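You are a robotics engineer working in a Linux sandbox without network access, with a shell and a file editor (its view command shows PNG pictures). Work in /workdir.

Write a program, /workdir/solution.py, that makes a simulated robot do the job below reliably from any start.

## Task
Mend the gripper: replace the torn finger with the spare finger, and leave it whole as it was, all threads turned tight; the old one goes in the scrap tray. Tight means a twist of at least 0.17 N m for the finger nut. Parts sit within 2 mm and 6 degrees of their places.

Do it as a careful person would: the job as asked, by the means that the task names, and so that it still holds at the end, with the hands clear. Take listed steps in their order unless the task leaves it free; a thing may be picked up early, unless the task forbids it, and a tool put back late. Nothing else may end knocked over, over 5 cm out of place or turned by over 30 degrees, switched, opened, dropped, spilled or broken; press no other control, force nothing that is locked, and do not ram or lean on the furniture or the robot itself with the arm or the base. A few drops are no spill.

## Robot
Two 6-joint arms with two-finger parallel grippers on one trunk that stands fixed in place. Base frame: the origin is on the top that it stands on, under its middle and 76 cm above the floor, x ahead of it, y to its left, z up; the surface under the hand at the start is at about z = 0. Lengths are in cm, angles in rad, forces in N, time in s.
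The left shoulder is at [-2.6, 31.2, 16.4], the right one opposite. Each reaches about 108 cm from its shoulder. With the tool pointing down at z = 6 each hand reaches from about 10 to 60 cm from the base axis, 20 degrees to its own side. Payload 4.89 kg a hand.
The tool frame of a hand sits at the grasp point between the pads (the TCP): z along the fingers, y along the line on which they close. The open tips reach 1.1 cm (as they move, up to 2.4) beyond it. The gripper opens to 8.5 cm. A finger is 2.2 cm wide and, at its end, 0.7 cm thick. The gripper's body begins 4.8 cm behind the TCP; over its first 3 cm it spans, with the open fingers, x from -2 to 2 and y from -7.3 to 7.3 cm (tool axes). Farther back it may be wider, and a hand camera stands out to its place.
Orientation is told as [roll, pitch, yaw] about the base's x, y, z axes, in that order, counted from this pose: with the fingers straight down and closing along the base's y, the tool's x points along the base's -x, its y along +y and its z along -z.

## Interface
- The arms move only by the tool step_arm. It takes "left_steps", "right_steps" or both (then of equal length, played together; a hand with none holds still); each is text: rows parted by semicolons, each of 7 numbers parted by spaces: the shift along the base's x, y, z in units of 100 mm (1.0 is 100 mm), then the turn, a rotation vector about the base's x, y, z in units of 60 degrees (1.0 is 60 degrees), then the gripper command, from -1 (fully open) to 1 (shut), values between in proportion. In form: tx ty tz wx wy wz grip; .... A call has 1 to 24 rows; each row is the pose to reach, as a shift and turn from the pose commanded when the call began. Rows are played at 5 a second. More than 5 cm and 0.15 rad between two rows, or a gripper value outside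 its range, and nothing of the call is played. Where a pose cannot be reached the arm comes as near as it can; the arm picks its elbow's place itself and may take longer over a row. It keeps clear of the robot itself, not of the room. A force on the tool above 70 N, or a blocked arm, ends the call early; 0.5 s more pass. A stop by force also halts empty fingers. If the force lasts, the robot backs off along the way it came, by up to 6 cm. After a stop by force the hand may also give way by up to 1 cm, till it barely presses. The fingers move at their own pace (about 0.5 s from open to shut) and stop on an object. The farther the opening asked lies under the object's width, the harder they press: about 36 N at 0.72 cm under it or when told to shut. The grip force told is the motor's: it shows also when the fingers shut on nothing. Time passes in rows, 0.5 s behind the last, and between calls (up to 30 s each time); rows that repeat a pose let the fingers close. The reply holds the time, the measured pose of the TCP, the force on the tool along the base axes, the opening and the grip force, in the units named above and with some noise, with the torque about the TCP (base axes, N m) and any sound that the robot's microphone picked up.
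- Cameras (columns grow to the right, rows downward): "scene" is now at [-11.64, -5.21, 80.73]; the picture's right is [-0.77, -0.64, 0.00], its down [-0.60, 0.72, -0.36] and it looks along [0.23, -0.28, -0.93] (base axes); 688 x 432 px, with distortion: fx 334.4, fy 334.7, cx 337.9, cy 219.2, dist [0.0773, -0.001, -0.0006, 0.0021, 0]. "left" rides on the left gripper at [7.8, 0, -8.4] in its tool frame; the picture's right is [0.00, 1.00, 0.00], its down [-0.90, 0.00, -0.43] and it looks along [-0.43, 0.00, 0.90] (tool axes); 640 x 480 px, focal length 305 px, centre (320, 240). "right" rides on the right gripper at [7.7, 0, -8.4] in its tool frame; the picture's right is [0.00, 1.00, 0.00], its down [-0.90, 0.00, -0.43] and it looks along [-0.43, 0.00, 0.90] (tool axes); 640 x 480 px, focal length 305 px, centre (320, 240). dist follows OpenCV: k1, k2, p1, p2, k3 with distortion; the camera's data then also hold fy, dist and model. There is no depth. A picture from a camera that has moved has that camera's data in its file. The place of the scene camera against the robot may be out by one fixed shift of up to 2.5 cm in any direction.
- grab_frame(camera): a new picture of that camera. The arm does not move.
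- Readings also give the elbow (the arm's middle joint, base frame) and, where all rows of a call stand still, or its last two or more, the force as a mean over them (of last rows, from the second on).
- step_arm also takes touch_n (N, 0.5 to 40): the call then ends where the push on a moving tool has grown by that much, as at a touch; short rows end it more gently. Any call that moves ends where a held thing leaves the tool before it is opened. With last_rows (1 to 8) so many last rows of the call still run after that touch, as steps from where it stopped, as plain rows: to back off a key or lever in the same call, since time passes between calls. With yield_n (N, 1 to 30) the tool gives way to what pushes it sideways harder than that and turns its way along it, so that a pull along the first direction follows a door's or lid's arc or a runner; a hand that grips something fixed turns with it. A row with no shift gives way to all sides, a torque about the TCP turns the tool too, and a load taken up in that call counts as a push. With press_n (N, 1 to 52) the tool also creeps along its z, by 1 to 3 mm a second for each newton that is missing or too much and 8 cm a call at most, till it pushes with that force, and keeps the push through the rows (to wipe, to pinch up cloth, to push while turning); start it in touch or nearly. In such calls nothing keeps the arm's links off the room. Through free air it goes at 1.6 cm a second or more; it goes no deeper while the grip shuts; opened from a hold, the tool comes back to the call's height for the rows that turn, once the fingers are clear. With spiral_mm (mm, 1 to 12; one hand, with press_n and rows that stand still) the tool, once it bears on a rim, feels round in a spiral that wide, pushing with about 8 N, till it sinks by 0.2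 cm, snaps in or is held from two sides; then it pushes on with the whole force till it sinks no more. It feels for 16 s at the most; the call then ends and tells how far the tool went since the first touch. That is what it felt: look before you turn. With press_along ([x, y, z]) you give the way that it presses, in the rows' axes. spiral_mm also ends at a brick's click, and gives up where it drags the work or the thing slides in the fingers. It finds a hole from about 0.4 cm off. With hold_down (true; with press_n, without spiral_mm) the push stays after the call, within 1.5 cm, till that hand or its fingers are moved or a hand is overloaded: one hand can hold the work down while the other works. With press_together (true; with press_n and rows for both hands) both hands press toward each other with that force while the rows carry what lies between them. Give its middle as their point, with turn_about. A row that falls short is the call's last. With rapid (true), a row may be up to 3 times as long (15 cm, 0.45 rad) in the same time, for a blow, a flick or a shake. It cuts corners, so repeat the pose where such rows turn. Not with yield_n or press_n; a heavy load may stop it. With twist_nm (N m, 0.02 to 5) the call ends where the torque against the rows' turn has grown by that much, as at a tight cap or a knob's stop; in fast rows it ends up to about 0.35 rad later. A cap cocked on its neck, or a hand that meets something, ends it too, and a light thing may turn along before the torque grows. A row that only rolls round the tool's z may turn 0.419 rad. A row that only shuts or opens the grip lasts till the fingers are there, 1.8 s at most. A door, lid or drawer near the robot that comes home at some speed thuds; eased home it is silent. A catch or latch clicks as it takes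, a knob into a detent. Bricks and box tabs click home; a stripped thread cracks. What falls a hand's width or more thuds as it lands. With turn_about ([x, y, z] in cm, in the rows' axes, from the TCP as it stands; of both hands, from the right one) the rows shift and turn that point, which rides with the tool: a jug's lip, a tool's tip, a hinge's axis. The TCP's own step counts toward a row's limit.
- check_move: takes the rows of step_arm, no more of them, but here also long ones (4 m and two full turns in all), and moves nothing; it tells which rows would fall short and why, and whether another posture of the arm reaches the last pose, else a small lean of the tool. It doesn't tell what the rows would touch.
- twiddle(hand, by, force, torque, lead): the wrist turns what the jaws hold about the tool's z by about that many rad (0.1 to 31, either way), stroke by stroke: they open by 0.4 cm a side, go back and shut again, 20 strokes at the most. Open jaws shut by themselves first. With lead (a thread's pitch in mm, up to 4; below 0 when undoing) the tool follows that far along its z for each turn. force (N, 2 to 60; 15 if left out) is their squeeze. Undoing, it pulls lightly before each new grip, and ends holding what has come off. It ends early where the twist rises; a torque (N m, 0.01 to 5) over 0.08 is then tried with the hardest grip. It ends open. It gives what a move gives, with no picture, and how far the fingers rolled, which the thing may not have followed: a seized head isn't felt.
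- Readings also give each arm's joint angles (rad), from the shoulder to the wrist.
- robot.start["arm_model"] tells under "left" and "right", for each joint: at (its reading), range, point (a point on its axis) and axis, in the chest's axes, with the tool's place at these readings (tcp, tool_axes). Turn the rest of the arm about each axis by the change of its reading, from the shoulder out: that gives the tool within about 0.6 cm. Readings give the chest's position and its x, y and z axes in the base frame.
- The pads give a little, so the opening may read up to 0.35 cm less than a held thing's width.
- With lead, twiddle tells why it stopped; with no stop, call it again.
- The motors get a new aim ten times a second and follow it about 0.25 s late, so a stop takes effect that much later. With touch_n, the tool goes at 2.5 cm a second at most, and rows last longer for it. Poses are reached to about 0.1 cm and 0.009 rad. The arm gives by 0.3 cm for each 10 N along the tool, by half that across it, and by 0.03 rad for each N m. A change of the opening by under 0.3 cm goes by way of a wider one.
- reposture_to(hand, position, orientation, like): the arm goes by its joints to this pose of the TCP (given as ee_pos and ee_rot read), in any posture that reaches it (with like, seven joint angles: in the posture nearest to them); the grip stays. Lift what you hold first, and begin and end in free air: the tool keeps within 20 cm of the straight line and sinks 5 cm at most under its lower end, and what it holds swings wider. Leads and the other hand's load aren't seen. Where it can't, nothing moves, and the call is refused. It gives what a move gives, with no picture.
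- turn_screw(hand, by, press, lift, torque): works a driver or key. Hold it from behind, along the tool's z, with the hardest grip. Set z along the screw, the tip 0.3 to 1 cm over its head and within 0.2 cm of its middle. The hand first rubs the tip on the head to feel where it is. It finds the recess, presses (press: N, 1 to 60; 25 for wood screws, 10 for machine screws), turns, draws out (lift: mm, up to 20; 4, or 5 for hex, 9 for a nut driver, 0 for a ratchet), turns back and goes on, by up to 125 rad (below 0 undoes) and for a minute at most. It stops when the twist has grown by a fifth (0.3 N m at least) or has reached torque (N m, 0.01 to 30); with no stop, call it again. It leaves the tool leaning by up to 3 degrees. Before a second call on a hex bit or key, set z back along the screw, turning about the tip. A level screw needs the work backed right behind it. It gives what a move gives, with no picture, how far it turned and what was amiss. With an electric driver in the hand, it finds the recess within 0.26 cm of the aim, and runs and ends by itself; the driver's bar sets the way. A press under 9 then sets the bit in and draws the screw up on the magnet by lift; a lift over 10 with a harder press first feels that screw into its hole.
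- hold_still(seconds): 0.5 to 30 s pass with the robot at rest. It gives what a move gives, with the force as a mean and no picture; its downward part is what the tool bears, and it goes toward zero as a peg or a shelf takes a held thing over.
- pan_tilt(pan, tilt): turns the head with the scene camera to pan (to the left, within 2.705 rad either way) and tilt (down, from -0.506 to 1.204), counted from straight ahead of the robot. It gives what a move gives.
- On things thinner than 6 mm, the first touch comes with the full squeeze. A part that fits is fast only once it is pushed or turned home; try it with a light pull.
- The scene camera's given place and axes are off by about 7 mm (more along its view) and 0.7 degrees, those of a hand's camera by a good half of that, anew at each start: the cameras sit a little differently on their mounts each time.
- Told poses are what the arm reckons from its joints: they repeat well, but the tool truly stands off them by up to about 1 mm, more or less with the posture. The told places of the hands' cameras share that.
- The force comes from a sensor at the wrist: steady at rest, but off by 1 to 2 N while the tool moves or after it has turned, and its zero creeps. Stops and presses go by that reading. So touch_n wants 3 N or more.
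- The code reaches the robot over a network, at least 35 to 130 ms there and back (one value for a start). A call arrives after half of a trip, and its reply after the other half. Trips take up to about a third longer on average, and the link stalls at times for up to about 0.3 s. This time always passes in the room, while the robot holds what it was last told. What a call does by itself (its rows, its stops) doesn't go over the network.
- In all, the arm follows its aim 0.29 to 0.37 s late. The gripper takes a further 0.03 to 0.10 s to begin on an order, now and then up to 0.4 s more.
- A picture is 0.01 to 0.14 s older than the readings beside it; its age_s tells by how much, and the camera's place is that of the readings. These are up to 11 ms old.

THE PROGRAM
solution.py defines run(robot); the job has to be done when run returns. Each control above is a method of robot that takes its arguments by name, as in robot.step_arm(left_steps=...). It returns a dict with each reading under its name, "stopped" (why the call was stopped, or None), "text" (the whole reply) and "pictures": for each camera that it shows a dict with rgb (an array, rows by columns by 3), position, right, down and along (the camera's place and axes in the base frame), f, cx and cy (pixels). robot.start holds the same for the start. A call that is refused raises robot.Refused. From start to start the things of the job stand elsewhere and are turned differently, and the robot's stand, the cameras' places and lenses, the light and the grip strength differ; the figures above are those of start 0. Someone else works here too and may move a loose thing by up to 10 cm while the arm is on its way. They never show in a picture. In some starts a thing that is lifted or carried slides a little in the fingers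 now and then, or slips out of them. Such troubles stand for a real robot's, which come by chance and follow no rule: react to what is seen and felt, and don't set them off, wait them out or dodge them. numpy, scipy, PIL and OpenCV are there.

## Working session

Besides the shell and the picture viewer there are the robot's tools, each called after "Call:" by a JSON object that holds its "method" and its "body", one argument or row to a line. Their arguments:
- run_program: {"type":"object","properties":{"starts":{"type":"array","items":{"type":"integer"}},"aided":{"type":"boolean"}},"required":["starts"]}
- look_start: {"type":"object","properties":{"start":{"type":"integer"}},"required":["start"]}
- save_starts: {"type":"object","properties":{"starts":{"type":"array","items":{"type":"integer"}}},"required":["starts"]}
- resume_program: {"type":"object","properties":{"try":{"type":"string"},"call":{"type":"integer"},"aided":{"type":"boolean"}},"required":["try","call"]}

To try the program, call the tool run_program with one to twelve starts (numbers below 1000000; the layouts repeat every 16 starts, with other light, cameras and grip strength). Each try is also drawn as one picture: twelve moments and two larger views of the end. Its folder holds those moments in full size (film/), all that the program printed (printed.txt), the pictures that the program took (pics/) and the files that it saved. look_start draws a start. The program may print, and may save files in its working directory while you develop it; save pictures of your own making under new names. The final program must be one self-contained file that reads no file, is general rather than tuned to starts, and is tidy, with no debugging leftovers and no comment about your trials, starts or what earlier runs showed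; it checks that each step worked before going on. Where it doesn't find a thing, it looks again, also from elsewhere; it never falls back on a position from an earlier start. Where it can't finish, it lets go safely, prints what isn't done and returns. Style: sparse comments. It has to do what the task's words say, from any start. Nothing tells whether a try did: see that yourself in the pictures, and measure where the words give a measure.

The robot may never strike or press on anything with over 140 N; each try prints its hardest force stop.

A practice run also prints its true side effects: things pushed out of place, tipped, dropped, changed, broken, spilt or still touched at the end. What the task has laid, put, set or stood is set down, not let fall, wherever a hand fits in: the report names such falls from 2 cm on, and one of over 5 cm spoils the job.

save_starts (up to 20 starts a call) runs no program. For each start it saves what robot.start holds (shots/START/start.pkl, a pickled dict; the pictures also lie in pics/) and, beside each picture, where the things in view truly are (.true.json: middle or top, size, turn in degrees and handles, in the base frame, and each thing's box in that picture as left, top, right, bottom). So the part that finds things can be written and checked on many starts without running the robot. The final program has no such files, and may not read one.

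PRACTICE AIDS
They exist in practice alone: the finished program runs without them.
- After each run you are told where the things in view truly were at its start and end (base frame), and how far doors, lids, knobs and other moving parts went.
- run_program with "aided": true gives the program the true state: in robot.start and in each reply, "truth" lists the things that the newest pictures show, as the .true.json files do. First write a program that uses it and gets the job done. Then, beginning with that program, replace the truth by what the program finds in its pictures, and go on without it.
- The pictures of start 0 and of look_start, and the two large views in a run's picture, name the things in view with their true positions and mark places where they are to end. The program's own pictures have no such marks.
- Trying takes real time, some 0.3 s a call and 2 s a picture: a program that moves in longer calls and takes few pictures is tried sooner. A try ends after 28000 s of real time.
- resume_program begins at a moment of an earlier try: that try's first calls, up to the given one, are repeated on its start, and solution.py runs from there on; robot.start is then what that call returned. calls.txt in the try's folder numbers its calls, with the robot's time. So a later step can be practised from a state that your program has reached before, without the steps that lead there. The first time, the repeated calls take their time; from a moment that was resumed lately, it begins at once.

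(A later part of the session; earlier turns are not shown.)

```bash
cd /workdir; sed -n 1,340p dev/p1_vision.py
```

```text
"""Replace the torn finger of a bench-mounted gripper with the spare one.

Lengths are in cm. Poses are 4x4 matrices in the base frame unless named otherwise.
"""
from contextlib import suppress
from functools import cached_property, lru_cache
from itertools import chain, combinations, islice, product

import cv2
import numpy as np
from scipy.ndimage import distance_transform_edt, label, map_coordinates
from scipy.spatial.transform import Rotation

EX, EY, EZ = np.eye(3)
TOOL_DOWN = np.diag([-1.0, 1.0, -1.0])
METAL, HOLE, CREASE, ORANGE, BLUE, RED, RUBBER = range(7)
UPRIGHT = (0, 0, 1)


class Failure(Exception):
    pass


class Blocked(Failure):
    pass


class Missed(Blocked):
    pass


class Slipped(Failure):
    pass


# ---------------------------------------------------------------- geometry

def unit(v):
    v = np.asarray(v, float)
    return v / (np.linalg.norm(v, axis=-1, keepdims=True) + 1e-12)


def turn(w):
    return Rotation.from_rotvec(w).as_matrix()


def rotvec(R):
    return Rotation.from_matrix(R).as_rotvec()


def swing(a, b):
    """Shortest rotation that takes the direction a to b."""
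    axis = np.cross(a, b)
    return turn(unit(axis) * np.arctan2(np.linalg.norm(axis), a @ b))


def pose(p=(0, 0, 0), R=np.eye(3)):
    T = np.eye(4)
    T[:3, :3], T[:3, 3] = R, p
    return T


def inv(T):
    return pose(-T[:3, :3].T @ T[:3, 3], T[:3, :3].T)


def apply(T, X):
    return np.asarray(X, float) @ T[:3, :3].T + T[:3, 3]


def shifted(T, d):
    return pose(T[:3, 3] + d, T[:3, :3])


def turned(T, R, about):
    return pose(about + R @ (T[:3, 3] - about), R @ T[:3, :3])


def lean(T):
    """Angle between the z axis of a pose and straight up."""
    return np.arccos(np.clip(T[2, 2], -1, 1))


def best_first(scored):
    return sorted(scored, key=lambda item: -item[0])


def ramp(x, low, high):
    return np.clip((x - low) / (high - low), 0, 1)


class Boxes:
    def __init__(self, *corners):
        c = np.array(corners, float).reshape(-1, 2, 3)
        self.lo, self.hi = c.min(1), c.max(1)

    def hide(self, eye, X, grow=0.0):
        d = (X - eye)[:, None]
        d = np.where(np.abs(d) < 1e-9, 1e-9, d)
        a, b = (self.lo - grow - eye) / d, (self.hi + grow - eye) / d
        near, far = np.minimum(a, b).max(2), np.maximum(a, b).min(2)
        return ((near < far) & (near < 1) & (far > 0)).any(1)

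    def distance(self, X):
        q = np.maximum(self.lo - X[:, None], X[:, None] - self.hi)
        return (np.linalg.norm(np.maximum(q, 0), axis=2) + np.minimum(q.max(2), 0)).min(1)

    @cached_property
    def skin(self):
        points = []
        for lo, hi in zip(self.lo, self.hi):
            step = 0.7 if (hi - lo).max() < 5 else 1.4
            axes = [np.linspace(a, b, int((b - a) / step) + 2) for a, b in zip(lo, hi)]
            X = np.array(list(product(*axes)))
            points.append(X[((X == lo) | (X == hi)).any(1)])
        return np.vstack(points)


class Pegs:
    """Upright cylinders on the z axis, each given as radius, bottom, top."""

    def __init__(self, *pegs):
        self.r, self.z0, self.z1 = np.array(pegs, float).T

    def hide(self, eye, X, grow=0.0):
        d = X - eye
        a, b = (d[:, :2] ** 2).sum(1)[:, None] + 1e-12, (d[:, :2] @ eye[:2])[:, None]
        root = np.sqrt(np.maximum(b * b - a * (eye[:2] @ eye[:2] - (self.r + grow) ** 2), 0))
        dz = np.where(np.abs(d[:, 2:]) < 1e-9, 1e-9, d[:, 2:])
        u, v = (self.z0 - grow - eye[2]) / dz, (self.z1 + grow - eye[2]) / dz
        near = np.maximum((-b - root) / a, np.minimum(u, v))
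        far = np.minimum((-b + root) / a, np.maximum(u, v))
        return ((near < far) & (near < 1) & (far > 0)).any(1)

    def distance(self, X):
        q = np.stack([np.hypot(X[:, :1], X[:, 1:2]) - self.r,
                      np.maximum(self.z0 - X[:, 2:], X[:, 2:] - self.z1)], 2)
        return (np.linalg.norm(np.maximum(q, 0), axis=2) + np.minimum(q.max(2), 0)).min(1)

    @cached_property
    def skin(self):
        return np.array([(r * np.cos(a), r * np.sin(a), z) for r, z0, z1 in zip(self.r, self.z0, self.z1)
                         for z in (z0, z1) for a in np.arange(24) * np.pi / 12])


# ---------------------------------------------------------------- shapes
# An edge sample is a row: point, the normals of the two faces that meet there, their two colours.
# A face sample is a row: point, normal, colour.

def edge_line(a, b, n1, n2, colours, count):
    s = (np.arange(count)[:, None] + 1) / (count + 1)
    return np.hstack([np.array(a) * (1 - s) + np.array(b) * s, np.tile(np.r_[n1, n2, colours], (count, 1))])


def edge_ring(x, radius, z, up, colour, count):
    a = np.arange(count) * 2 * np.pi / count
    out = np.c_[np.cos(a), np.sin(a), 0 * a]
    return np.hstack([radius * out + [x, 0, z], np.tile(up * EZ, (count, 1)),
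                      -out if colour == HOLE else out, np.full((count, 2), colour)])


def face_grid(xs, ys, zs, normal, colour):
    return np.array([np.r_[p, normal, colour] for p in product(xs, ys, zs)])


def tool_tip(gap):
    return np.sqrt(5.75 ** 2 - (gap / 2 - 0.57) ** 2) - 3.3


@lru_cache(None)
def jaws(gap):
    """The robot's own fingers in the tool frame."""
    h, tip = gap / 2, tool_tip(gap)
    boxes = []
    for s in (1, -1):
        boxes += [((-1.1, s * h, tip - 3.75), (1.1, s * (h + 0.75), tip)),
                  ((-0.9, s * (h + 0.7), tip - 3.75), (0.9, s * (h + 1.5), tip - 1.0))]
        for k in range(4):
            z0, z1 = np.interp([k, k + 1], [0, 4], [tip - 3.7, -7.8])
            inner = np.interp(k + 1, [1, 4], [h + 0.1, 0.7])
            outer = np.interp(k + 1, [0, 1.6, 4], [h + 2.0, h + 3.4, 7.0])
            boxes.append(((-1.9, s * inner, z0), (1.9, s * outer, z1)))
    return Boxes(*boxes, ((-2, -4, -7.8), (2, 4, -4.8)))


WRIST = Boxes(((-3.8, -4.2, -26), (3.8, 4.2, -7.8)), ((3.8, -2.6, -12.5), (10.2, 2.6, -7.2)))


class Shape:
    """up_ways are the directions that can point up at rest; let go with `brink` up, it falls onto another side."""
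    solid, brink = None, None
    up_ways = (UPRIGHT,)
    yaws = 48

    @cached_property
    def middle(self):
        return (self.solid.skin.min(0) + self.solid.skin.max(0)) / 2

    def resting(self, way, yaw, xy):
        """Pose on the bench, a given way up, with its middle over xy."""
        up = unit(way)
        R = turn(yaw * EZ) @ (swing(up, EZ) if up[2] > -0.999 else TOOL_DOWN)
        return pose(np.r_[xy - (R @ self.middle)[:2], -(self.solid.skin @ R[2]).min()], R)

    def edges(self, eye):
        return self.fixed_edges


class Finger(Shape):
    """Origin under the stud hole, x toward the toe of the foot, z up the blade."""
    TOE, PIN, BACK, HEEL, FRONT = 0.9, -2.2, -3.7, -4.7, -5.04
    HALF, FOOT, PAD, TOP = 0.9, 0.8, 2.0, 4.85
    colour = ORANGE
    solid = Boxes(((TOE, -HALF, 0), (HEEL, HALF, FOOT)), ((BACK, -HALF, 0), (HEEL, HALF, TOP)),
                  ((BACK, -HALF, PAD), (FRONT, HALF, TOP)))
    up_ways = (UPRIGHT, (0, 1, 0), (0, -1, 0), (0.99, 0, 0.16), (-0.66, 0, -0.75))
    brink = (-0.71, 0, 0.71)
    leaning_ways = tuple(turn(2.4 * k * EZ) @ (np.sqrt(1 - z * z), 0, z) for k, z in enumerate(np.linspace(-0.98, 0.98, 70)))
    # Grips: point, closing axis, width.
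    grips = (((-4.3, 0, 3.7), EY, 1.8), ((-4.36, 0, 3.7), EX, 1.33), ((-2.6, 0, 0.4), EY, 1.8),
             ((-4.2, 0, 0.5), EY, 1.8), ((-0.6, 0, 0.4), EY, 1.8), ((-1.4, 0, 0.4), EZ, 0.8))

    def __init__(self, name, worn):
        self.name, self.worn = name, worn
        toe, back, heel, front = self.TOE, self.BACK, self.HEEL, self.FRONT
        w, foot, pad, top = self.HALF, self.FOOT, self.PAD, self.TOP
        metal, cap, rubber = (METAL, METAL), (ORANGE, METAL), (ORANGE, ORANGE)
        E = [edge_line((toe, -w, foot), (toe, w, foot), EZ, EX, metal, 9),
             edge_line((toe, -w, 0), (toe, w, 0), -EZ, EX, metal, 4),
             edge_line((heel, -w, 0), (heel, w, 0), -EZ, -EX, metal, 4),
             edge_line((back, -w, foot), (back, w, foot), EZ, EX, (CREASE, CREASE), 9),
             edge_line((back - 0.01, -w, top - 0.06), (back - 0.01, w, top - 0.06), EZ, EX, cap, 18),
             edge_line((front, -w, top), (front, w, top), EZ, -EX, rubber, 5),
             edge_line((front, -w, pad), (front, w, pad), -EX, -EZ, rubber, 6)]
        F = [face_grid((-4.7, -4.35, -4), (-0.5, 0, 0.5), [top], EZ, ORANGE),
             face_grid([front], (-0.5, 0, 0.5), (2.5, 3.4, 4.3), -EX, ORANGE)]
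        for s in (1, -1):
            y, side = s * w, s * EY
            E += [edge_line((toe, y, foot), (back, y, foot), EZ, side, metal, 12),
                  edge_line((toe, y, 0), (heel, y, 0), -EZ, side, metal, 12),
                  edge_line((back, y, foot), (back, y, top), EX, side, metal, 9),
                  edge_line((heel, y, 0), (heel, y, pad), -EX, side, metal, 4),
                  edge_line((toe, y, 0), (toe, y, foot), EX, side, metal, 2),
                  edge_line((back, y, top), (front, y, top), EZ, side, cap, 5),
                  edge_line((front, y, pad), (front, y, top), -EX, side, rubber, 8)]
            F.append(face_grid([(front + heel) / 2], [y], (2.5, 3.1, 3.7, 4.3), side, ORANGE))
        for x, r in ((0, 0.375), (self.PIN, 0.31)):
            E += [edge_ring(x, r, foot, 1, HOLE, 12), edge_ring(x, r, 0, -1, HOLE, 12)]
        self.fixed_edges, self.faces = np.vstack(E), np.vstack(F)


class Nut(Shape):
    """Origin in the middle of the shank's end, z toward the knurled head."""
    HEAD, SHANK, NECK, TOP = 1.145, 0.69, 2.2, 3.2
    name, colour, worn, yaws = "nut", BLUE, False, 24
    solid = Pegs((HEAD, NECK, TOP), (SHANK, 0, NECK))
    up_ways = (UPRIGHT, (0.98, 0, 0.2), (0, 0, -1))
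    brink = (0.98, 0, -0.2)
    leaning_ways = tuple((np.sin(a), 0, np.cos(a)) for a in np.linspace(0, np.pi, 10))
    grips = tuple(((0, 0, z), turn(a * EZ) @ EY, width) for z, width in ((2.7, 2.29), (0.9, 1.38))
                  for a in np.arange(8) * np.pi / 8) + (((0, 0, TOP / 2), EZ, TOP),)

    def __init__(self):
        self.fixed_edges = np.vstack([edge_ring(0, self.HEAD, self.TOP, 1, BLUE, 48),
                                      edge_ring(0, self.HEAD, self.NECK, -1, BLUE, 32),
                                      edge_ring(0, self.SHANK, 0.05, -1, BLUE, 32)])
        F = [face_grid((-0.6, 0, 0.6), (-0.6, 0, 0.6), [self.TOP], EZ, BLUE)]
        for n in (EX, EY, -EX, -EY):
            F += [np.r_[r * n + z * EZ, n, BLUE] for r, z in ((self.HEAD, 2.7), (self.SHANK, 0.5), (self.SHANK, 1.4))]
            F.append(np.r_[0.9 * n + self.NECK * EZ, -EZ, BLUE])
        self.faces = np.vstack(F)

    def edges(self, eye):
        E = [self.fixed_edges]
        for (r, z0, z1), s in product(((self.HEAD, self.NECK, self.TOP), (self.SHANK, 0, self.NECK)), (1, -1)):
            a = np.arctan2(eye[1], eye[0]) + s * np.arccos(r / max(np.hypot(eye[0], eye[1]), r))
            out, fore = np.array([np.cos(a), np.sin(a), 0]), s * np.array([np.sin(a), -np.cos(a), 0])
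            E.append(edge_line(r * out + z0 * EZ, r * out + z1 * EZ, unit(out + fore), unit(out - fore), (BLUE, BLUE), 5))
        return np.vstack(E)


class Tray(Shape):
    FLOOR, RIM = 0.4, 2.8
    name, colour, worn = "scrap tray", RED, False
    solid = Boxes(((-6, -5, 0), (6, 5, FLOOR - 0.3)), ((5.5, -5, 0), (6, 5, RIM)), ((-5.5, -5, 0), (-6, 5, RIM)),
                  ((-6, 4.5, 0), (6, 5, RIM)), ((-6, -4.5, 0), (6, -5, RIM)))
    fixed_edges = np.vstack([edge_line(c - along, c + along, EZ, unit(c * (1, 1, 0)), (RED, RED), 14)
                             for c, along in ((np.array([6.05, 0, RIM]), 4.3 * EY), (np.array([-6.05, 0, RIM]), 4.3 * EY),
                                              (np.array([0, 5.05, RIM]), 5.3 * EX), (np.array([0, -5.05, RIM]), 5.3 * EX))])
    faces = face_grid((-4, -2, 0, 2, 4), (-3, -1, 1, 3), [FLOOR], EZ, RED)


NUT, TRAY = Nut(), Tray()
SPARE, TORN = Finger("spare finger", False), Finger("torn finger", True)
STUD = 0.8      # how far the stud stands above a finger's foot
ENGAGE = 0.6    # how far the nut travels on its thread
SEAT = 6.6      # height of the carriages that the fingers stand on
MAST = Pegs((5.5, 0, 80)), np.eye(4)


def gripper_body(half_span):
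    """The gripper under repair without its fingers: origin on the bench under its middle, x along its stroke."""
    return Boxes(((-6.3, -4.1, 0), (6.3, 4.1, 0.7)), ((-half_span - 1.1, -2.4, 0), (half_span + 1.1, 2.4, SEAT - 0.8)),
                 ((-half_span - 1.1, -1.2, 0), (half_span + 1.1, 1.2, SEAT - 0.02)))


# ---------------------------------------------------------------- vision

class View:
    """A picture with the told pose of its camera and what stands in the way."""

    def __init__(self, picture, screens=()):
        self.rgb = np.asarray(picture["rgb"], np.float32)[..., :3]
        axes = np.array([picture["right"], picture["down"], picture["along"]], float).T
        self.told = pose(picture["position"], Rotation.from_matrix(axes).as_matrix())
        self.f = np.array([picture["f"], picture.get("fy", picture["f"])], float)
        self.centre = np.array([picture["cx"], picture["cy"]], float)
        self.k1 = picture["dist"][0] if "dist" in picture else 0.0
        self.screens = list(screens)
        self.offset, self.tool, self.trust_steel = np.eye(4), None, False

    @property
    def camera(self):
        return self.told @ self.offset

    def project(self, X):
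        c = apply(inv(self.camera), X)
        xy = c[..., :2] / np.maximum(c[..., 2:], 0.1)
        return self.centre + self.f * xy * (1 + self.k1 * (xy ** 2).sum(-1, keepdims=True))

    def on_plane(self, uv, z):
        xy = (np.asarray(uv) - self.centre) / self.f
        ray = self.camera[:3, :3] @ np.r_[xy / (1 + self.k1 * (xy @ xy)), 1]
        return self.camera[:3, 3] + ray * (z - self.camera[2, 3]) / min(ray[2], -0.05)

    def shows(self, X, grow=-0.03):
        uv = self.project(X)
        seen = ((uv > 5) & (uv < np.array(self.rgb.shape[1::-1]) - 6)).all(1)
        for solid, T in self.screens:
            seen &= ~solid.hide(apply(inv(T), self.camera[:3, 3]), apply(inv(T), X), grow)
```

```bash
cd /workdir; sed -n 340,660p dev/p1_vision.py; cat dev/tail.py dev/extra_drop.py
```

```text
            seen &= ~solid.hide(apply(inv(T), self.camera[:3, 3]), apply(inv(T), X), grow)
        return seen

    @cached_property
    def maps(self):
        """Log brightness, and per colour how surely a pixel has it."""
        r, g, b = np.moveaxis(cv2.GaussianBlur(self.rgb, (0, 0), 0.8), 2, 0)
        glare = ramp(np.maximum(r, b), 232, 252)    # a clipped channel makes a colour look paler
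        warm, hue = (r - b) / (r + 20) + 0.12 * glare, (g - b) / np.maximum(r - b, 1)
        return {METAL: np.log((r + g + b) / 3 + 12),
                ORANGE: ramp(warm, 0.38, 0.5) * ramp(hue, 0.1, 0.2) * ramp(hue - 0.12 * glare, 0.75, 0.62),
                RUBBER: ramp(warm, 0.26, 0.34),
                BLUE: ramp((b - np.maximum(r, g)) / (b + 20) + 0.05 * glare, 0.18, 0.27),
                RED: ramp((r - np.maximum(g, b)) / (r + 20), 0.26, 0.38) * ramp(hue, 0.27, 0.17)}

    def read(self, colour, uv):
        image = self.maps[colour]
        ij = np.clip(np.rint(uv).astype(int), 0, np.array(image.shape[::-1]) - 1)
        return image[ij[..., 1], ij[..., 0]]

    def blobs(self, mask, z, small, large):
        """Centres of the patches in a mask whose area at height z lies between two bounds."""
        _, _, stats, centres = cv2.connectedComponentsWithStats(mask.astype(np.uint8))
        found = []
        for stat, uv in zip(stats[1:], centres[1:]):
            if stat[4] >= 8:
                depth = apply(inv(self.camera), self.on_plane(uv, z))[2]
                if small < stat[4] * (depth / self.f[0]) ** 2 < large:
                    found.append(uv)
        return found


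class Bench:
    """Which cells of the bench round a point were bare when last seen."""
    CELL, COUNT = 0.5, 121

    def __init__(self, centre):
        axis = (np.arange(self.COUNT) - self.COUNT // 2) * self.CELL
        self.cells = np.array([(centre[0] + x, centre[1] + y, 0) for x, y in product(axis, axis)])
        self.near = np.linalg.norm(self.cells[:, :2] - centre[:2], axis=1) < 10
        self.bare = np.zeros(len(self.cells), bool)

    def note(self, view):
        shade = np.log(cv2.GaussianBlur(view.rgb, (0, 0), 1.5) + 25)
        slope = np.hypot(cv2.Sobel(shade, -1, 1, 0), cv2.Sobel(shade, -1, 0, 1)).max(2) / 8
        seen = view.shows(self.cells, 0.7) & (unit(view.camera[:3, 3] - self.cells)[:, 2] > 0.65)
        if seen.sum() < 200:
            return
        j, i = np.rint(view.project(self.cells[seen])).astype(int).T
        tint = shade - np.median(shade[i, j], 0)
        busy = np.uint8((slope > 0.035) | (np.ptp(tint, axis=2) > 0.35) | (np.abs(tint.mean(2)) > 0.9))
        _, patch, stats, _ = cv2.connectedComponentsWithStats(busy)
        busy = cv2.dilate(busy * (stats[patch, 4] > 80), np.ones((5, 5), np.uint8))
        self.bare[seen] = busy[i, j] == 0

    def room(self):
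        """For each cell, the distance to the nearest one that is not known to be bare."""
        areas = label(self.bare.reshape(self.COUNT, -1))[0]
        top = np.isin(areas, areas.ravel()[self.near & self.bare])
        return distance_transform_edt(np.pad(top, 1))[1:-1, 1:-1].ravel() * self.CELL

    def bare_under(self, X):
        i, j = np.clip(np.rint((X - self.cells[0])[:, :2] / self.CELL).astype(int), 0, self.COUNT - 1).T
        return self.bare[i * self.COUNT + j]


class Outline:
    """The edges of a shape that a view should show, with the colour on their inner side."""

    def __init__(self, view, shape, T):
        eye = apply(inv(T), view.camera[:3, 3])
        E = shape.edges(eye)
        sight = unit(eye - E[:, :3])
        f1, f2 = (E[:, 3:6] * sight).sum(1), (E[:, 6:9] * sight).sum(1)
        up1, up2 = E[:, 3:6] @ T[2, :3], E[:, 6:9] @ T[2, :3]
        both, hole = np.minimum(f1, f2) > 0.03, E[:, 9] == HOLE
        first = np.where(both, (E[:, 9] != E[:, 10]) | (up1 > up2), f1 > f2) | hole
        colour = np.where(first, E[:, 9], E[:, 10]).astype(int)
        keep = np.where(first, f1, f2) > np.where(hole, 0.5, 0.06)
        keep &= ~(both & (E[:, 9] == E[:, 10]) & (colour >= ORANGE))
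        keep &= (both | (colour != CREASE)) & ~shape.solid.hide(eye, E[:, :3], -0.07)
        if shape.colour != ORANGE:
            keep &= ~shape.solid.hide(eye, E[:, :3] - 20 * sight, -0.04)
        keep[keep] = view.shows(apply(T, E[keep, :3]))
        E, first = E[keep], first[keep, None]
        self.points, self.colour = E[:, :3], colour[keep]
        # Steel shines only where it faces up.
        self.bright = (self.colour == METAL) & (np.where(first[:, 0], up1[keep], up2[keep]) > 0.6)
        self.sure = self.bright | (self.colour != METAL) | view.trust_steel
        self.uv = view.project(apply(T, self.points))
        along = unit(view.project(apply(T, self.points + 0.01 * np.cross(E[:, 3:6], E[:, 6:9]))) - self.uv)
        face, other = np.where(first, E[:, 3:6], E[:, 6:9]), np.where(first, E[:, 6:9], E[:, 3:6])
        away = view.project(apply(T, self.points + 0.01 * (other - face * (face * other).sum(1, keepdims=True)))) - self.uv
        self.normal = along[:, ::-1] * (1, -1)
        self.normal *= np.where((self.normal * away).sum(1, keepdims=True) < 0, -1, 1)

    def match(self, view, reach):
        """Offsets in pixels to the nearest strong edges, and which of them were found."""
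        s = np.arange(-reach - 1.5, reach + 1.6, 0.5)
        n = self.normal[:, None, None]
        Q = self.uv[:, None, None] + s[:, None, None] * n + np.array([[-1], [0], [1]]) * n[..., ::-1] * (1, -1)
        C = np.stack([map_coordinates(view.rgb[..., c], [Q[..., 1], Q[..., 0]], order=1, mode="nearest").mean(2)
                      for c in range(3)], 2)
        drop, s = C[:, :-4] - C[:, 4:], s[2:-2]
        raw, weight = np.abs(drop.mean(2)), np.tile(np.exp(-0.5 * (s / reach) ** 2), (len(drop), 1))
        for colour, mix in ((ORANGE, (1, 0, -1)), (BLUE, (-1, 0, 1)), (RED, (1, -1, 0))):
            rows = self.colour == colour
            if rows.any():
                raw[rows] = drop[rows] @ mix
                weight[rows] *= 0.1 + view.read(colour, Q[rows, :-4, 1]) * (1 - 0.8 * view.read(colour, Q[rows, 4:, 1] + n[rows, 0]))
        peak = (raw[:, 1:-1] >= raw[:, :-2]) & (raw[:, 1:-1] >= raw[:, 2:])
        i, rows = np.argmax((raw * weight)[:, 1:-1] * peak, 1) + 1, np.arange(len(raw))
        # A hole's chamfer may be bright or dark; its outer edge is the first one met.
        outer = peak & (raw[:, 1:-1] > np.maximum(10, 0.25 * raw.max(1, keepdims=True)))
        i = np.where((self.colour == HOLE) & outer.any(1), outer.argmax(1) + 1, i)
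        a, b, c = raw[rows, i - 1], raw[rows, i], raw[rows, i + 1]
        return s[i] + 0.25 * (a - c) / (a - 2 * b + c - 1e-6), peak[rows, i - 1] & (b > 8)


def likeness(view, shape, T, shifts=np.zeros((1, 3))):
    """How well the picture agrees with the shape at T, from 0 to 1, for each of some small shifts."""
    line = Outline(view, shape, T)
    eye, F = apply(inv(T), view.camera[:3, 3]), shape.faces
    F = F[((F[:, 3:6] * unit(eye - F[:, :3])).sum(1) > 0.3) & ~shape.solid.hide(eye, F[:, :3], -0.04)]
    F = F[view.shows(apply(T, F[:, :3]))]
    uv = view.project(apply(T, line.points) + shifts[:, None])
    inner, outer = uv - 1.8 * line.normal, uv + 1.8 * line.normal

    def contrast(colour, rows):
        return view.read(colour, inner[:, rows]) - view.read(colour, outer[:, rows])

    fill = view.read(shape.colour, view.project(apply(T, F[:, :3]) + shifts[:, None]))
    rim = contrast(shape.colour, line.colour == shape.colour)
    if shape.colour == ORANGE:
        steel = np.clip(contrast(METAL, line.bright) / 0.35, -1, 1) - view.read(ORANGE, (uv - 3 * line.normal)[:, line.bright])
        cues = zip((fill, rim, steel), (4, 12, 24), (0.1, 0.15, 0.75) if shape.worn else (0.25, 0.25, 0.5))
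    else:
        cues = zip((fill, rim), (4, 24), (0.3, 0.7))
    # A cue counts in full only with enough samples in sight.
    score, weight = 0, 0
    for values, enough, worth in cues:
        score += worth * values.sum(1) / max(values.shape[1], enough)
        weight += worth * min(values.shape[1] / enough, 1)
    return score / max(weight, 0.75 if shape is SPARE else 1)


def fit(views, things, reaches=(6, 3, 2, 1.5), calibrate=False):
    """Least-squares fit of outlines to edges. Each thing is (shape, pose, spread of 3 shifts and 3 turns).

    Blur makes outlines look wider, so their bloom is fitted too; with calibrate, also the camera's
    offset from its told pose. Returns the poses and the share of edges that agree.
    """
    poses = [T for _, T, _ in things]
    spread = np.concatenate([s for _, _, s in things] + [[0.2, 0.1], [0.5] * 3 + [0.01] * 3 if calibrate else [1e-6] * 6])
    gone = np.zeros(len(spread))
    gone[-6:] = np.r_[views[0].offset[:3, 3], rotvec(views[0].offset[:3, :3])] * calibrate
    share = 0.0
    for reach in reaches:
        pairs = []
        for view, (k, (shape, _, _)) in product(views, enumerate(things)):
            line = Outline(view, shape, poses[k])
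            if len(line.points):
                pairs.append((view, k, line, *line.match(view, reach)))
        counted = sum(line.sure.sum() for _, _, line, _, _ in pairs)
        if not counted:
            return poses, 0.0
        for scale in (max(reach / 2, 0.6), max(reach / 4, 0.5), max(reach / 6, 0.5)):
            A, rhs, agree = np.diag(spread ** -2.0), -gone / spread ** 2, 0
            for view, k, line, off, found in pairs:
                X, n = apply(poses[k], line.points), line.normal
                c = apply(inv(view.camera), X)
                grad = np.c_[n, -(n * c[:, :2]).sum(1) / c[:, 2]] * view.f[0] / c[:, 2:]
                world = grad @ view.camera[:3, :3].T
                J = np.zeros((len(X), len(spread)))
                J[:, 6 * k:6 * k + 6] = np.c_[world, np.cross(X - apply(poses[k], things[k][0].middle), world)]
                J[:, -8:] = np.c_[line.colour == METAL, line.colour >= ORANGE, -grad, -np.cross(c, grad)]
                miss = off + ((line.uv - view.project(X)) * n).sum(1) - J[:, -8:-6] @ gone[-8:-6]
                w = found * np.where(line.sure, 1, 0.3) / (1 + (miss / scale) ** 2) / (2 * scale) ** 2
                A, rhs = A + J.T @ (J * w[:, None]), rhs + J.T @ (w * miss)
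                agree += (line.sure & found & (np.abs(miss) < 1)).sum()
            step = np.linalg.solve(A, rhs)
            gone, share = gone + step, agree / counted
            for k, (shape, _, _) in enumerate(things):
                d = step[6 * k:6 * k + 6]
                poses[k] = shifted(turned(poses[k], turn(d[3:]), apply(poses[k], shape.middle)), d[:3])
            if calibrate:
                offset = views[0].offset @ pose(step[-6:-3], turn(step[-3:]))
                for view in views:
                    view.offset = offset
    return poses, share


FLAT = (2, 2, 0.1, 0.005, 0.005, 0.4)
LEANING = (2, 2, 0.4, 0.3, 0.3, 0.4)
FREE = (1, 1, 1, 0.3, 0.3, 0.3)
LEVEL = (0.001, 0.001, 0.001)
FAINT, HINT, SURE, CERTAIN = 0.4, 0.55, 0.68, 0.8    # grades of likeness


def spot_tray(view):
    """Poses at which the picture seems to show the tray, best first, each with its likeness."""
    found = []
    for contour in cv2.findContours(np.uint8(view.maps[RED] > 0.5), cv2.RETR_EXTERNAL, cv2.CHAIN_APPROX_SIMPLE)[0]:
        if cv2.contourArea(contour) > 400:
            rim = np.float32([view.on_plane(uv, TRAY.RIM)[:2] for uv in cv2.convexHull(contour)[:, 0]])
            xy, size, angle = cv2.minAreaRect(rim)
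            if 5 < min(size) < 15 and max(size) < 19:
                whole = min(size) > 9.5 and max(size) > 11.5
                for yaw in np.radians([angle, angle + 90]):
                    (T,), share = fit([view], [(TRAY, TRAY.resting(UPRIGHT, yaw, np.array(xy)), FLAT)], (14, 8, 4, 2, 1.5))
                    found.append((0.3 * likeness(view, TRAY, T)[0] + 0.7 * share ** 2 if whole else HINT, T))
    return best_first(found)


def spot_part(view, shape, near=None):
    """Poses on the bench at which the picture seems to show a part, best first, each with its likeness.

    Near a given point the part may also lean on something, any way up.
    """
    leaning = near is not None
    seeds = [(uv, True) for uv in view.blobs(view.maps[shape.colour] > 0.5, 2.5, 0.2, 14)]
    if shape is not NUT and not leaning:
        light = view.maps[METAL]
        ground = cv2.medianBlur(np.uint8(light * 40), 71) / 40
        seeds += [(uv, False) for uv in view.blobs((light > ground + 0.3) & (view.maps[ORANGE] < 0.5), 1, 1.5, 22)]
    grid = np.array([(x, y, 0) for x, y in product(np.linspace(-0.6, 0.6, 5), repeat=2)])
    found = []
    for (uv, coloured), way in product(seeds, shape.leaning_ways if leaning else shape.up_ways):
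        point = view.on_plane(uv, 2.5)
        far = np.linalg.norm(point - near) > 8 if leaning else np.linalg.norm(point - view.camera[:3, 3]) > 55
        if far or not view.shows(point[None])[0]:
            continue
        anchor = shape.middle if shape is NUT else np.array([-4.6, 0, 4.2] if coloured else [-1.9, 0, 0.9])
        best = (-1, None)
        for yaw in np.arange(1 if shape is NUT and abs(way[2]) > 0.99 else shape.yaws) * 2 * np.pi / shape.yaws:
            T = shape.resting(way, yaw, np.zeros(2))
            at = apply(T, anchor)
            T = shifted(T, view.on_plane(uv, at[2]) - at)
            scores = likeness(view, shape, T, grid)
            if scores.max() > best[0]:
                best = scores.max(), shifted(T, grid[scores.argmax()])
        found.append(best)
    found = [refit([view], shape, T, LEANING if leaning else FLAT) for score, T in best_first(found)[:25] if score > 0.3]
    return best_first(found)


def refit(views, shape, T, spread=FLAT):
    """Fit a part near a guess; returns its likeness in the two best views, and its pose."""
    if shape is NUT and abs(T[2, 2]) > 0.99:
        spread = np.r_[spread[:5], 0.001]
    (T,), share = fit(views, [(shape, T, spread)])
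    return 0.6 * np.mean(sorted(likeness(view, shape, T)[0] for view in views)[-2:]) + 0.4 * share, T


def spot_nut_pair(view):
    """Two upright nuts at one height, as they stand on the gripper; each one's size tells its distance."""
    nuts = []
    mask = (view.maps[BLUE] > 0.5).astype(np.uint8)
    count, labels = cv2.connectedComponents(mask)
    inside = cv2.distanceTransform(mask, cv2.DIST_L2, 5)
    for k in range(1, count):
        depth_map = np.where(labels == k, inside, 0)
        radius = depth_map.max()
        if 5 < radius < 40:
            uv = np.array(np.unravel_index(depth_map.argmax(), mask.shape)[::-1])
            head = apply(view.camera, np.r_[(uv - view.centre) / view.f, 1] * view.f[0] * NUT.HEAD / radius)
            (T,), share = fit([view], [(NUT, pose(head - 2.8 * EZ), (5, 5, 5, 0.002, 0.002, 0.002))], (6, 4, 3, 2, 1.5))
            if share > 0.6 and likeness(view, NUT, T)[0] > 0.6:
                nuts.append(T)
    for a, b in combinations(nuts, 2):
        d = a[:3, 3] - b[:3, 3]
        if abs(d[2]) < 2.5 and 9 < np.hypot(d[0], d[1]) < 16 and a[2, 3] > 3:
            return [a, b]
    return None


def spot_in_hand(view, shape, guess, search):
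    """Merit and pose in the tool frame of a held part, which can only slide and pivot between the pads.

    With search, the guess itself is kept unless another pose fits clearly better.
    """
    told, screens = view.told, view.screens
    view.told, view.screens = inv(view.tool) @ told, [(screens[0][0], np.eye(4))]
    view.trust_steel = abs(guess[1, 1]) < 0.5    # seen from its side, a finger shows little else

    def refine(H, spread=(0.5, 0.03, 0.5, 0.004, 0.2, 0.004), reaches=(4, 3, 2, 1.5, 1.5)):
        (H,), share = fit([view], [(shape, H, spread)], reaches)
        return share + (0.8 if shape is NUT else 0.2) * likeness(view, shape, H)[0], H

    best = refine(guess)
    if search:
        starts = []
        grids = [np.array(list(product(np.arange(-0.9, 1, 0.1), [0], z + np.arange(5) * 0.12))) for z in (-0.8, -0.2, 0.4, 1)]
        for pitch, grid in product(np.radians(np.arange(-42, 43, 3)), grids):
            H = turned(guess, turn(pitch * EY), 0.7 * EZ)
            line = Outline(view, shape, H)
            uv = view.project(apply(H, line.points) + grid[:, None])
            steps = np.abs(view.read(METAL, uv - 1.5 * line.normal) - view.read(METAL, uv + 1.5 * line.normal))
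            scores = ramp(steps, 0, 0.25).sum(1) / max(len(line.points), 60) + 0.4 * likeness(view, shape, H, grid)
            starts.append((scores.max(), shifted(H, grid[scores.argmax()])))
        other = best_first(refine(H) for _, H in best_first(starts)[:30])[0]
        best = other if other[0] > best[0] + 0.06 else best
        merit = refine(guess, [1e-4] * 6, (2, 1.5))[0]
        # Depth is seen poorly, so only a shift that shows in the picture counts.
        now, before = (view.project(apply(H, shape.solid.skin)) for H in (best[1], guess))
        if merit > best[0] - 0.15 or np.linalg.norm(now - before, axis=1).mean() < 1.5:
            best = merit, guess
    view.told, view.screens, view.trust_steel = told, screens, False
    return best


def rubber_left(view, T):
    """Share of the middle of a finger's cap and pad that is still covered with rubber; None if neither is in sight."""
    eye, across = apply(inv(T), view.camera[:3, 3]), (-0.3, 0, 0.3)
    F = np.vstack([face_grid((-4.6, -4.35, -4.1), across, [Finger.TOP], EZ, RUBBER),
                   face_grid([Finger.FRONT], across, (3.0, 3.5, 4.0), -EX, RUBBER)])
    X = apply(T, F[(F[:, 3:6] * unit(eye - F[:, :3])).sum(1) > 0.3, :3])
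    X = X[view.shows(X)]
    return view.read(RUBBER, view.project(X)).mean() if len(X) > 4 else None


# ================================================================ practice only
import sys, time, pickle, traceback, base64
np.set_printoptions(precision=3, suppress=True, linewidth=200)
_N = [0]; _SEEN = set(); _TRUTH = {}
def _d(T): return f"{T[:3,3]} yaw {np.degrees(np.arctan2(T[1,0],T[0,0])):.1f} lean {np.degrees(lean(T)):.1f}"
def _h(H): return f"{H[:3,3]} pitch {np.degrees(np.arctan2(H[0,2],-H[2,2])):.1f}"
class _Robot:
    def __init__(s, r): s.r, s.start, s.Refused = r, r.start, r.Refused
    def __getattr__(s, name):
        def call(**k):
            r = getattr(s.r, name)(**k); _N[0] += 1
            if name == 'grab_frame':
                t = [t for t in r.get('truth', []) if t['name'] in ('finger nut', 'torn finger', 'spare finger', 'scrap tray')]
                _TRUTH.update({x['name'].split()[x['name'][0]=='f']: x for x in t})
                t = [f"{x['name'].split()[x['name'][0]=='f']} {x['centre']} {x.get('yaw')} {x.get('tilt')}" for x in t]
                print(f"[{_N[0]}] pic", '; '.join(x for x in t if x not in _SEEN)); _SEEN.update(t)
            elif name == 'check_move':
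                if 'every row' not in r['text']: print(f"[{_N[0]}] check:", r['text'][27:170].replace('\n', ' '))
            else:
                side = 'right' if 'right_steps' in k else 'left'
                extra = {a: b for a, b in k.items() if not a.endswith('steps')}
                print(f"[{_N[0]}] {r['time']} {name[:4]} {side[0]} {r[side+'_ee_pos']} {r[side+'_ee_rot']} gap {r[side+'_finger_gap']} F {r.get(side+'_mean force', r[side+'_wrist_force'])} M {r[side+'_moment']}", *extra.values(), (r['stopped'] or '').replace('the force on the tool changed by as much as was asked', 'TOUCH').split(';')[0], r.get('sound', ''))
            return r
        return call
def _trace(owner, name, show=None):
    f = getattr(owner, name) if owner else globals()[name]
    def g(*a, **k):
        t = time.process_time()
        if show is None: print(f"== {name}", *[x.name for x in a if isinstance(x, Shape)])
        try: r = f(*a, **k)
        except Failure as e:
            print(f"!! {name}: {type(e).__name__} {e}"); raise
        if show: print(f"   {name} ({time.process_time()-t:.1f}s):", show(r, *a))
        return r
    setattr(owner, name, g) if owner else globals().__setitem__(name, g)
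_STEPS = ('remove_nut', 'scrap_torn_finger', 'fit_spare', 'screw_nut_on', 'tighten_other_nut')
def _state(job):
    names = {NUT: 'NUT', TRAY: 'TRAY', SPARE: 'SPARE', TORN: 'TORN', None: None}
    d = {k: v for k, v in vars(job).items() if k not in ('hand', 'other', 'body', 'bench', 'places', 'load')}
    d.update(places={names[s]: T for s, T in job.places.items()}, load=names[job.load], fallen=names[job.fallen], bare=np.packbits(job.bench.bare), hand={k: getattr(job.hand, k) for k in ('opening', 'holding', 'aim', 'samples')}, n=_N[0])
    pickle.dump(d, open(f'state_{_N[0]}.pkl', 'wb')); print('   state', _N[0])
for _n in _STEPS:
    def _w(f):
        def g(job): _state(job); return f(job)
        return g
    setattr(Job, _n, _w(getattr(Job, _n)))
for _n in _STEPS + ('fetch', 'find', 'grip', 'set_down', 'travel', 'pick_up', 'hover', 'recover', 'nudge', 'unscrew', 'start_thread', 'put_down'):
    _trace(Job, _n, False if _n == 'travel' else None)
_trace(Job, 'survey', lambda r, j: f"seat {_d(j.seat)} offset {j.offset[:3,3]} {rotvec(j.offset[:3,:3])}")
_trace(Job, 'check_load', lambda r, j: f"{r} in hand {_h(j.in_hand)} -> {_d(j.hand.tool @ j.in_hand)}")
_trace(Job, 'line_up', lambda r, j, T: f"miss {(j.hand.tool @ j.in_hand - T)[:3,3]} aim {(j.hand.aim @ j.in_hand - T)[:3,3]}")
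_trace(None, 'spot_in_hand', lambda r, v, s, g, e: f"{_h(r[1])} merit {r[0]:.2f} guess {_h(g)}")
_trace(Job, 'spot_on_stud', lambda r, j, s: r if r is None else _d(r))
_trace(Job, 'scrapped', lambda r, j: r)
_trace(Job, 'inspect', lambda r, j, s, p: r[1] is not None and _list([r], s))
_list = lambda r, s: f"{s.name} " + ' | '.join(f"{q:.2f} {apply(T, s.middle)} {np.degrees(np.arctan2(T[1,0],T[0,0])):.0f} {np.degrees(lean(T)):.0f}" for q, T in r[:3])
_trace(None, 'spot_part', lambda r, v, s, *a: _list(r, s))
_trace(None, 'spot_tray', lambda r, v: _list(r, TRAY))
_tw = Hand.twist_against; _TW = []
def _twist(h, a): _TW.append(_tw(h, a)); return _TW[-1]
Hand.twist_against = _twist
_ti = Job.tighten
def _tighten(j):
    _TW.clear(); r = _ti(j); print('# ' if r else '##', r, len(_TW) - 4, *[f"{100*(x - np.mean(_TW[:4])):.0f}" for x in _TW[4:][-3:]]); return r
Job.tighten = _tighten
_refit = refit
def refit(view, shape, *a):
    r = _refit(view, shape, *a)
    if sys._getframe(1).f_code.co_name != '<genexpr>' and sys._getframe(1).f_locals.get('self').__class__ is Job: print('   refit', _list([r], shape))
    return r
_fit = fit
def fit(views, things, *a, **k):
    r = _fit(views, things, *a, **k)
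    if sys._getframe(1).f_locals.get('self').__class__ is Job: print('   fit', things[0][0].name, [_d(T) for T in r[0]], f"{r[1]:.2f}")
    return r
RESUME = None
#RESUME_HERE
if RESUME:
    def _work(job):
        d = pickle.loads(base64.b64decode(RESUME)); G = globals()
        _N[0] = d.pop('n'); vars(job.hand).update(d.pop('hand')); bare = d.pop('bare')
        d['places'] = {G[k]: T for k, T in d['places'].items()}; d['load'] = G.get(d['load']); d['fallen'] = G.get(d.get('fallen'))
        vars(job).update(d); sound = job.sound
        job.body = [(gripper_body(np.linalg.norm(sound[:2, 3] - job.centre[:2])), pose(job.centre, sound[:3, :3])), (SPARE.solid, sound), (NUT.solid, shifted(sound, Finger.FOOT * EZ))]
        job.bench = Bench(job.centre); job.bench.bare = np.unpackbits(bare)[:len(job.bench.bare)].astype(bool)
        for n in (_STEPS + ('scrap_torn_finger',))[-len(job.todo):]:
            job.insist(getattr(job, n)); job.todo.pop(0)
        job.hand.go(raised(job.hand.aim, 23))
    Job.work = _work
#EXTRA_HERE
_run = run
def run(robot):
    out, sys.stdout = sys.stdout, open('log.txt', 'w', buffering=1)
    try: _run(_Robot(robot))
    except Exception: traceback.print_exc(file=sys.stdout)
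    finally: sys.stdout.close(); sys.stdout = out
    lines = open('log.txt').read().splitlines(); last = None
    print(sum(l.startswith('#  drop') for l in lines), 'drops', _N[0], 'calls')
    for l in lines:
        if l.startswith('##'): print(l[:200])
        pass
        if l.startswith('!!') and 'test drop' not in l and not l.startswith('!! travel') and l.split(': ', 1)[1] != last or l.startswith(('Stopped', 'Traceback')):
            print(l[:120]); last = l.split(': ', 1)[-1]
        elif l.startswith('[') and ' step ' in l: last = None
_RNG = []; _DROPS = {}
_travel0 = Job.travel
def _travel(job, target):
    hand = job.hand
    if not _RNG: _RNG.append(np.random.default_rng(int(np.asarray(hand.robot.start['pictures']['left']['rgb'], float).sum()) % 2 ** 31))
    key = (job.load and job.load.name, len(job.todo))
    if job.load and hand.holding and _DROPS.get(key, 0) < 3 and apart(target, hand.aim)[0] > 5:
        _DROPS[key] = _DROPS.get(key, 0) + 1
        if _RNG[0].random() < 0.6:
            poses = hand.path(job.route(target)); i = int(len(poses) * _RNG[0].uniform(0.15, 1.0)); poses = poses[:i + 1]
            if len(poses) > 20: hand.play(poses[:-15]); poses = poses[-15:]
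            rows = hand.rows(poses + poses[-1:] * 2)['left_steps'].split('; ')
            k = max(len(poses) - 2, 0)
            rows = rows[:k] + [r.rsplit(' ', 1)[0] + ' 0.0' for r in rows[k:]]
            hand.holding = False
            hand.note(hand.robot.step_arm(left_steps='; '.join(rows)), poses[-1]); hand.set_opening(0)
            print('#  drop', key[0], (hand.tool @ job.in_hand)[:3, 3].round(1))
            raise Slipped('test drop')
    return _travel0(job, target)
Job.travel = _travel
_find0 = Job.find
def _find(job, shape):
    T = _find0(job, shape)
    if shape is not TRAY and not job.on_stud(T):
        w = way_up(shape, T); t = _TRUTH.get(shape.name.split()[0]); m = apply(T, shape.middle)
        bad = t is None or np.linalg.norm(m - t['centre']) > 0.6 or abs(np.degrees(lean(T)) - t['tilt']) > 8
        print('##' if bad or w not in shape.up_ways else '# ', 'found', _N[0], shape.name, m.round(1), round(np.degrees(lean(T))), *(('TRUE', t['centre'], t['tilt']) if bad and t else ()))
    return T
Job.find = _find
```

```bash
cd /workdir/runs/024_start205; ls | head -30; grep -n -E "^(!!|##|#  |==|Stopped)" log.txt | grep -v "travel" | cut -c1-170 | head -150
```

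```text
calls.txt
film
film.png
log.txt
pics
printed.txt
solution.py
state_127.pkl
state_139.pkl
state_22.pkl
state_2481.pkl
state_259.pkl
state_41.pkl
state_4709.pkl
state_50.pkl
state_61.pkl
state_93.pkl
26:== remove_nut
28:== find nut
33:== unscrew
34:== grip nut
47:== put_down
48:== set_down
51:#  drop nut [ 14.  -22.3   6.3]
52:!! set_down: Slipped test drop
53:!! put_down: Slipped test drop
54:!! remove_nut: Slipped test drop
55:== recover
57:== remove_nut
59:== find nut
70:#  found 50 nut [ 13.2 -34.2   1.6] 180
71:== scrap_torn_finger
73:== grip torn finger
80:== set_down
83:#  drop torn finger [13.9  1.1 11.5]
84:!! set_down: Slipped test drop
85:!! scrap_torn_finger: Slipped test drop
86:== recover
88:== scrap_torn_finger
90:== find scrap tray
101:== find torn finger
107:#  found 71 torn finger [13.9  1.   2.8] 0
108:== pick_up torn finger
109:== grip torn finger
118:== set_down
126:== find scrap tray
137:== fit_spare
139:== find spare finger
143:#  found 96 spare finger [ 5.6 -9.1  2.4] 0
144:== fetch spare finger
145:== pick_up spare finger
146:== grip spare finger
154:== put_down
155:== set_down
164:== find spare finger
168:#  found 115 spare finger [ 14.1 -24.1   2.4] 0
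169:== grip spare finger
178:== hover
181:#  drop spare finger [ 14.  -17.1   9.8]
182:!! hover: Slipped test drop
183:!! fit_spare: Slipped test drop
184:== recover
186:== fit_spare
188:== find spare finger
196:#  found 133 spare finger [ 24.  -14.    2.9] 81
197:== fetch spare finger
198:== pick_up spare finger
199:== grip spare finger
204:!! grip: Blocked the spare finger is no longer in its place
205:!! pick_up: Blocked the spare finger is no longer in its place
206:!! fetch: Blocked the spare finger is no longer in its place
207:!! fit_spare: Blocked the spare finger is no longer in its place
208:== recover
210:== fit_spare
212:== find spare finger
281:#  found 161 spare finger [ 23.9 -14.    2.9] 81
282:== fetch spare finger
283:== pick_up spare finger
284:== grip spare finger
292:== put_down
309:== set_down
318:== find spare finger
359:#  found 211 spare finger [ 14.  -24.3   3.1] 81
360:== pick_up spare finger
367:== grip spare finger
375:== put_down
376:== set_down
387:== find spare finger
391:#  found 240 spare finger [ 23.  -19.5   2.4] 0
392:== grip spare finger
400:== hover
420:== screw_nut_on
422:== start_thread
423:== find nut
427:#  found 262 nut [ 13.2 -34.2   1.6] 180
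428:== fetch nut
429:== pick_up nut
1604:== nudge nut
2641:!! nudge: Failure the nut lies out of reach
2642:!! pick_up: Failure the nut lies out of reach
2643:!! fetch: Failure the nut lies out of reach
2644:!! start_thread: Failure the nut lies out of reach
2645:!! screw_nut_on: Failure the nut lies out of reach
2646:== recover
2648:== screw_nut_on
2650:== start_thread
2651:== find nut
2655:#  found 2484 nut [ 13.2 -34.2   1.6] 180
2656:== fetch nut
2657:== pick_up nut
3832:== nudge nut
4872:!! nudge: Failure the nut lies out of reach
4873:!! pick_up: Failure the nut lies out of reach
4874:!! fetch: Failure the nut lies out of reach
4875:!! start_thread: Failure the nut lies out of reach
4876:!! screw_nut_on: Failure the nut lies out of reach
4877:== recover
4879:== screw_nut_on
4881:== start_thread
4882:== find nut
4886:#  found 4712 nut [ 13.2 -34.2   1.6] 180
4887:== fetch nut
4888:== pick_up nut
6065:== nudge nut
7105:!! nudge: Failure the nut lies out of reach
7106:!! pick_up: Failure the nut lies out of reach
7107:!! fetch: Failure the nut lies out of reach
7108:!! start_thread: Failure the nut lies out of reach
7109:!! screw_nut_on: Failure the nut lies out of reach
7110:== recover
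7113:Stopped: the nut lies out of reach. Not done: screw its nut on tight, tighten the other finger's nut, see that the torn finger is still in the tray.
```

```bash
cd /workdir/runs/024_start205; sed -n 429,440p log.txt | cut -c1-220; sed -n 429,2641p log.txt | sed 's/^\[[0-9]*\] //' | sed 's/[0-9.]\+/N/g' | sort | uniq -c | sort -rn | head; cd ../024_start212;  grep -n -E "^(!!|##|#  |==|Stopped)" log.txt | grep -v "travel" | cut -c1-170 | head -120
```

```text
== pick_up nut
[263] check:  row 1, 2, 3, 4, 5, 6, 7, 8, 9, 10, 11 (row 1: the arm would meet the other arm; short by 0.5 cm and 0.175 rad; no clear posture reaches the la
[264] check:  row 14, 15 (row 14: the arm would meet the other arm; short by 7.0 cm and 0.0 rad; no clear posture reaches the last pose from here)
[265] check:  row 1, 2, 3, 4, 5, 6, 7, 8, 9, 10, 11 (row 1: the arm would meet the other arm; short by 0.5 cm and 0.192 rad; no clear posture reaches the la
[266] check:  row 13, 14, 15 (row 13: the arm would meet the other arm; short by 0.9 cm and 0.0 rad; no clear posture reaches the last pose from here)
[267] check:  row 1, 2, 3, 4 (row 1: the arm would meet the other arm; short by 0.6 cm and 0.052 rad; no clear posture reaches the last pose from here)
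[268] check:  row 6, 7 (row 6: the arm would meet the other arm; short by 5.7 cm and 0.0 rad; no clear posture reaches the last pose from here)
[269] check:  row 1, 2, 3, 4, 5, 6, 7, 8, 9, 10, 11 (row 1: the arm would meet the other arm; short by 0.5 cm and 0.175 rad; no clear posture reaches the la
[270] check:  row 13, 14, 15 (row 13: the arm would meet the other arm; short by 0.6 cm and 0.0 rad; no clear posture reaches the last pose from here)
[271] check:  row 2, 3, 4, 5, 6, 7, 8, 9, 10, 11, 12 (row 2: the arm would meet the other arm; short by 0.9 cm and 0.332 rad; no clear posture reaches the l
[272] check:  row 13, 14, 15 (row 13: the arm would meet the other arm; short by 2.1 cm and 0.0 rad; no clear posture reaches the last pose from here)
[273] check:  row 2, 3, 4, 5, 6, 7, 8, 9, 10, 11, 12 (row 2: the arm would meet the other arm; short by 0.9 cm and 0.332 rad; no clear posture reaches the l
    730 check:  row N, N (row N: the arm would meet the other arm; short by N cm and N rad; no clear posture reaches the last pose from here)
    158 check:  row N, N, N (row N: the arm would meet the other arm; short by N cm and N rad; no clear posture reaches the last pose from here)
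    106 check:  row N (row N: the arm would meet the robot's body; short by N cm and N rad; no clear posture reaches the last pose from here)
     88 check:  row N, N, N, N (row N: the arm would meet the other arm; short by N cm and N rad; no clear posture reaches the last pose from here)
     73 check:  row N, N, N, N, N, N, N, N (row N: the arm would meet the other arm; short by N cm and N rad; no clear posture reaches the last pose fro
     73 check:  row N, N, N, N, N, N (row N: the arm would meet the other arm; short by N cm and N rad; no clear posture reaches the last pose from here
     70 check:  row N, N, N, N, N, N, N (row N: the arm would meet the other arm; short by N cm and N rad; no clear posture reaches the last pose from h
     64 check:  row N, N, N, N, N (row N: the arm would meet the other arm; short by N cm and N rad; no clear posture reaches the last pose from here)
     51 check:  row N, N, N, N (row N: joint N at its end (N is at the shoulder); short by N cm and N rad; no clear posture reaches the last pose from h
     49 check:  row N, N, N, N, N, N, N, N, N, N, N, N (row N: the arm would meet the other arm; short by N cm and N rad; no clear posture reaches t
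26:== remove_nut
28:== find nut
33:== unscrew
34:== grip nut
47:== put_down
50:== set_down
59:== scrap_torn_finger
61:== grip torn finger
68:== set_down
76:== find scrap tray
87:== fit_spare
89:== find spare finger
93:#  found 69 spare finger [ 18.3 -30.9   2.5] 0
94:== fetch spare finger
95:== grip spare finger
103:== hover
106:#  drop spare finger [ 15.7 -30.    8.7]
107:!! hover: Slipped test drop
108:!! fit_spare: Slipped test drop
109:== recover
111:== fit_spare
113:== find spare finger
117:#  found 83 spare finger [ 19.3 -33.7   2.4] 0
118:== fetch spare finger
119:== grip spare finger
127:== hover
130:#  drop spare finger [ 15.6 -28.    9.2]
131:!! hover: Slipped test drop
132:!! fit_spare: Slipped test drop
133:== recover
135:== fit_spare
137:== find spare finger
141:#  found 97 spare finger [ 15.2 -25.6   0.9] 90
142:== fetch spare finger
143:== pick_up spare finger
144:== nudge spare finger
150:!! pick_up: Blocked the spare finger lies where it cannot be gripped
151:!! fetch: Blocked the spare finger lies where it cannot be gripped
152:!! fit_spare: Blocked the spare finger lies where it cannot be gripped
153:== recover
155:== fit_spare
157:== find spare finger
161:#  found 109 spare finger [ 15.2 -25.5   0.9] 90
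162:== fetch spare finger
163:== pick_up spare finger
164:== nudge spare finger
183:!! pick_up: Blocked the spare finger lies where it cannot be gripped
184:!! fetch: Blocked the spare finger lies where it cannot be gripped
185:!! fit_spare: Blocked the spare finger lies where it cannot be gripped
186:== recover
188:!! recover: Blocked the left arm stopped short (out of reach)
189:== recover
191:!! recover: Blocked the left arm stopped short (out of reach)
192:== recover
194:!! recover: Blocked the left arm stopped short (out of reach)
195:== recover
197:!! recover: Blocked the left arm stopped short (out of reach)
198:== recover
200:!! recover: Blocked the left arm stopped short (out of reach)
201:== recover
203:!! recover: Blocked the left arm stopped short (out of reach)
204:== recover
206:!! recover: Blocked the left arm stopped short (out of reach)
207:== recover
209:!! recover: Blocked the left arm stopped short (out of reach)
210:== recover
212:!! recover: Blocked the left arm stopped short (out of reach)
213:== recover
215:!! recover: Blocked the left arm stopped short (out of reach)
216:== recover
218:!! recover: Blocked the left arm stopped short (out of reach)
219:== recover
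221:!! recover: Blocked the left arm stopped short (out of reach)
222:== recover
224:!! recover: Blocked the left arm stopped short (out of reach)
225:== recover
227:!! recover: Blocked the left arm stopped short (out of reach)
228:== recover
230:!! recover: Blocked the left arm stopped short (out of reach)
231:== recover
233:!! recover: Blocked the left arm stopped short (out of reach)
234:== recover
236:!! recover: Blocked the left arm stopped short (out of reach)
237:== recover
239:!! recover: Blocked the left arm stopped short (out of reach)
240:== recover
242:!! recover: Blocked the left arm stopped short (out of reach)
243:== recover
245:!! recover: Blocked the left arm stopped short (out of reach)
246:== recover
248:!! recover: Blocked the left arm stopped short (out of reach)
250:Stopped: the left arm stopped short (out of reach). Not done: fit the spare finger, screw its nut on tight, tighten the other finger's nut, see that the torn finger i
```

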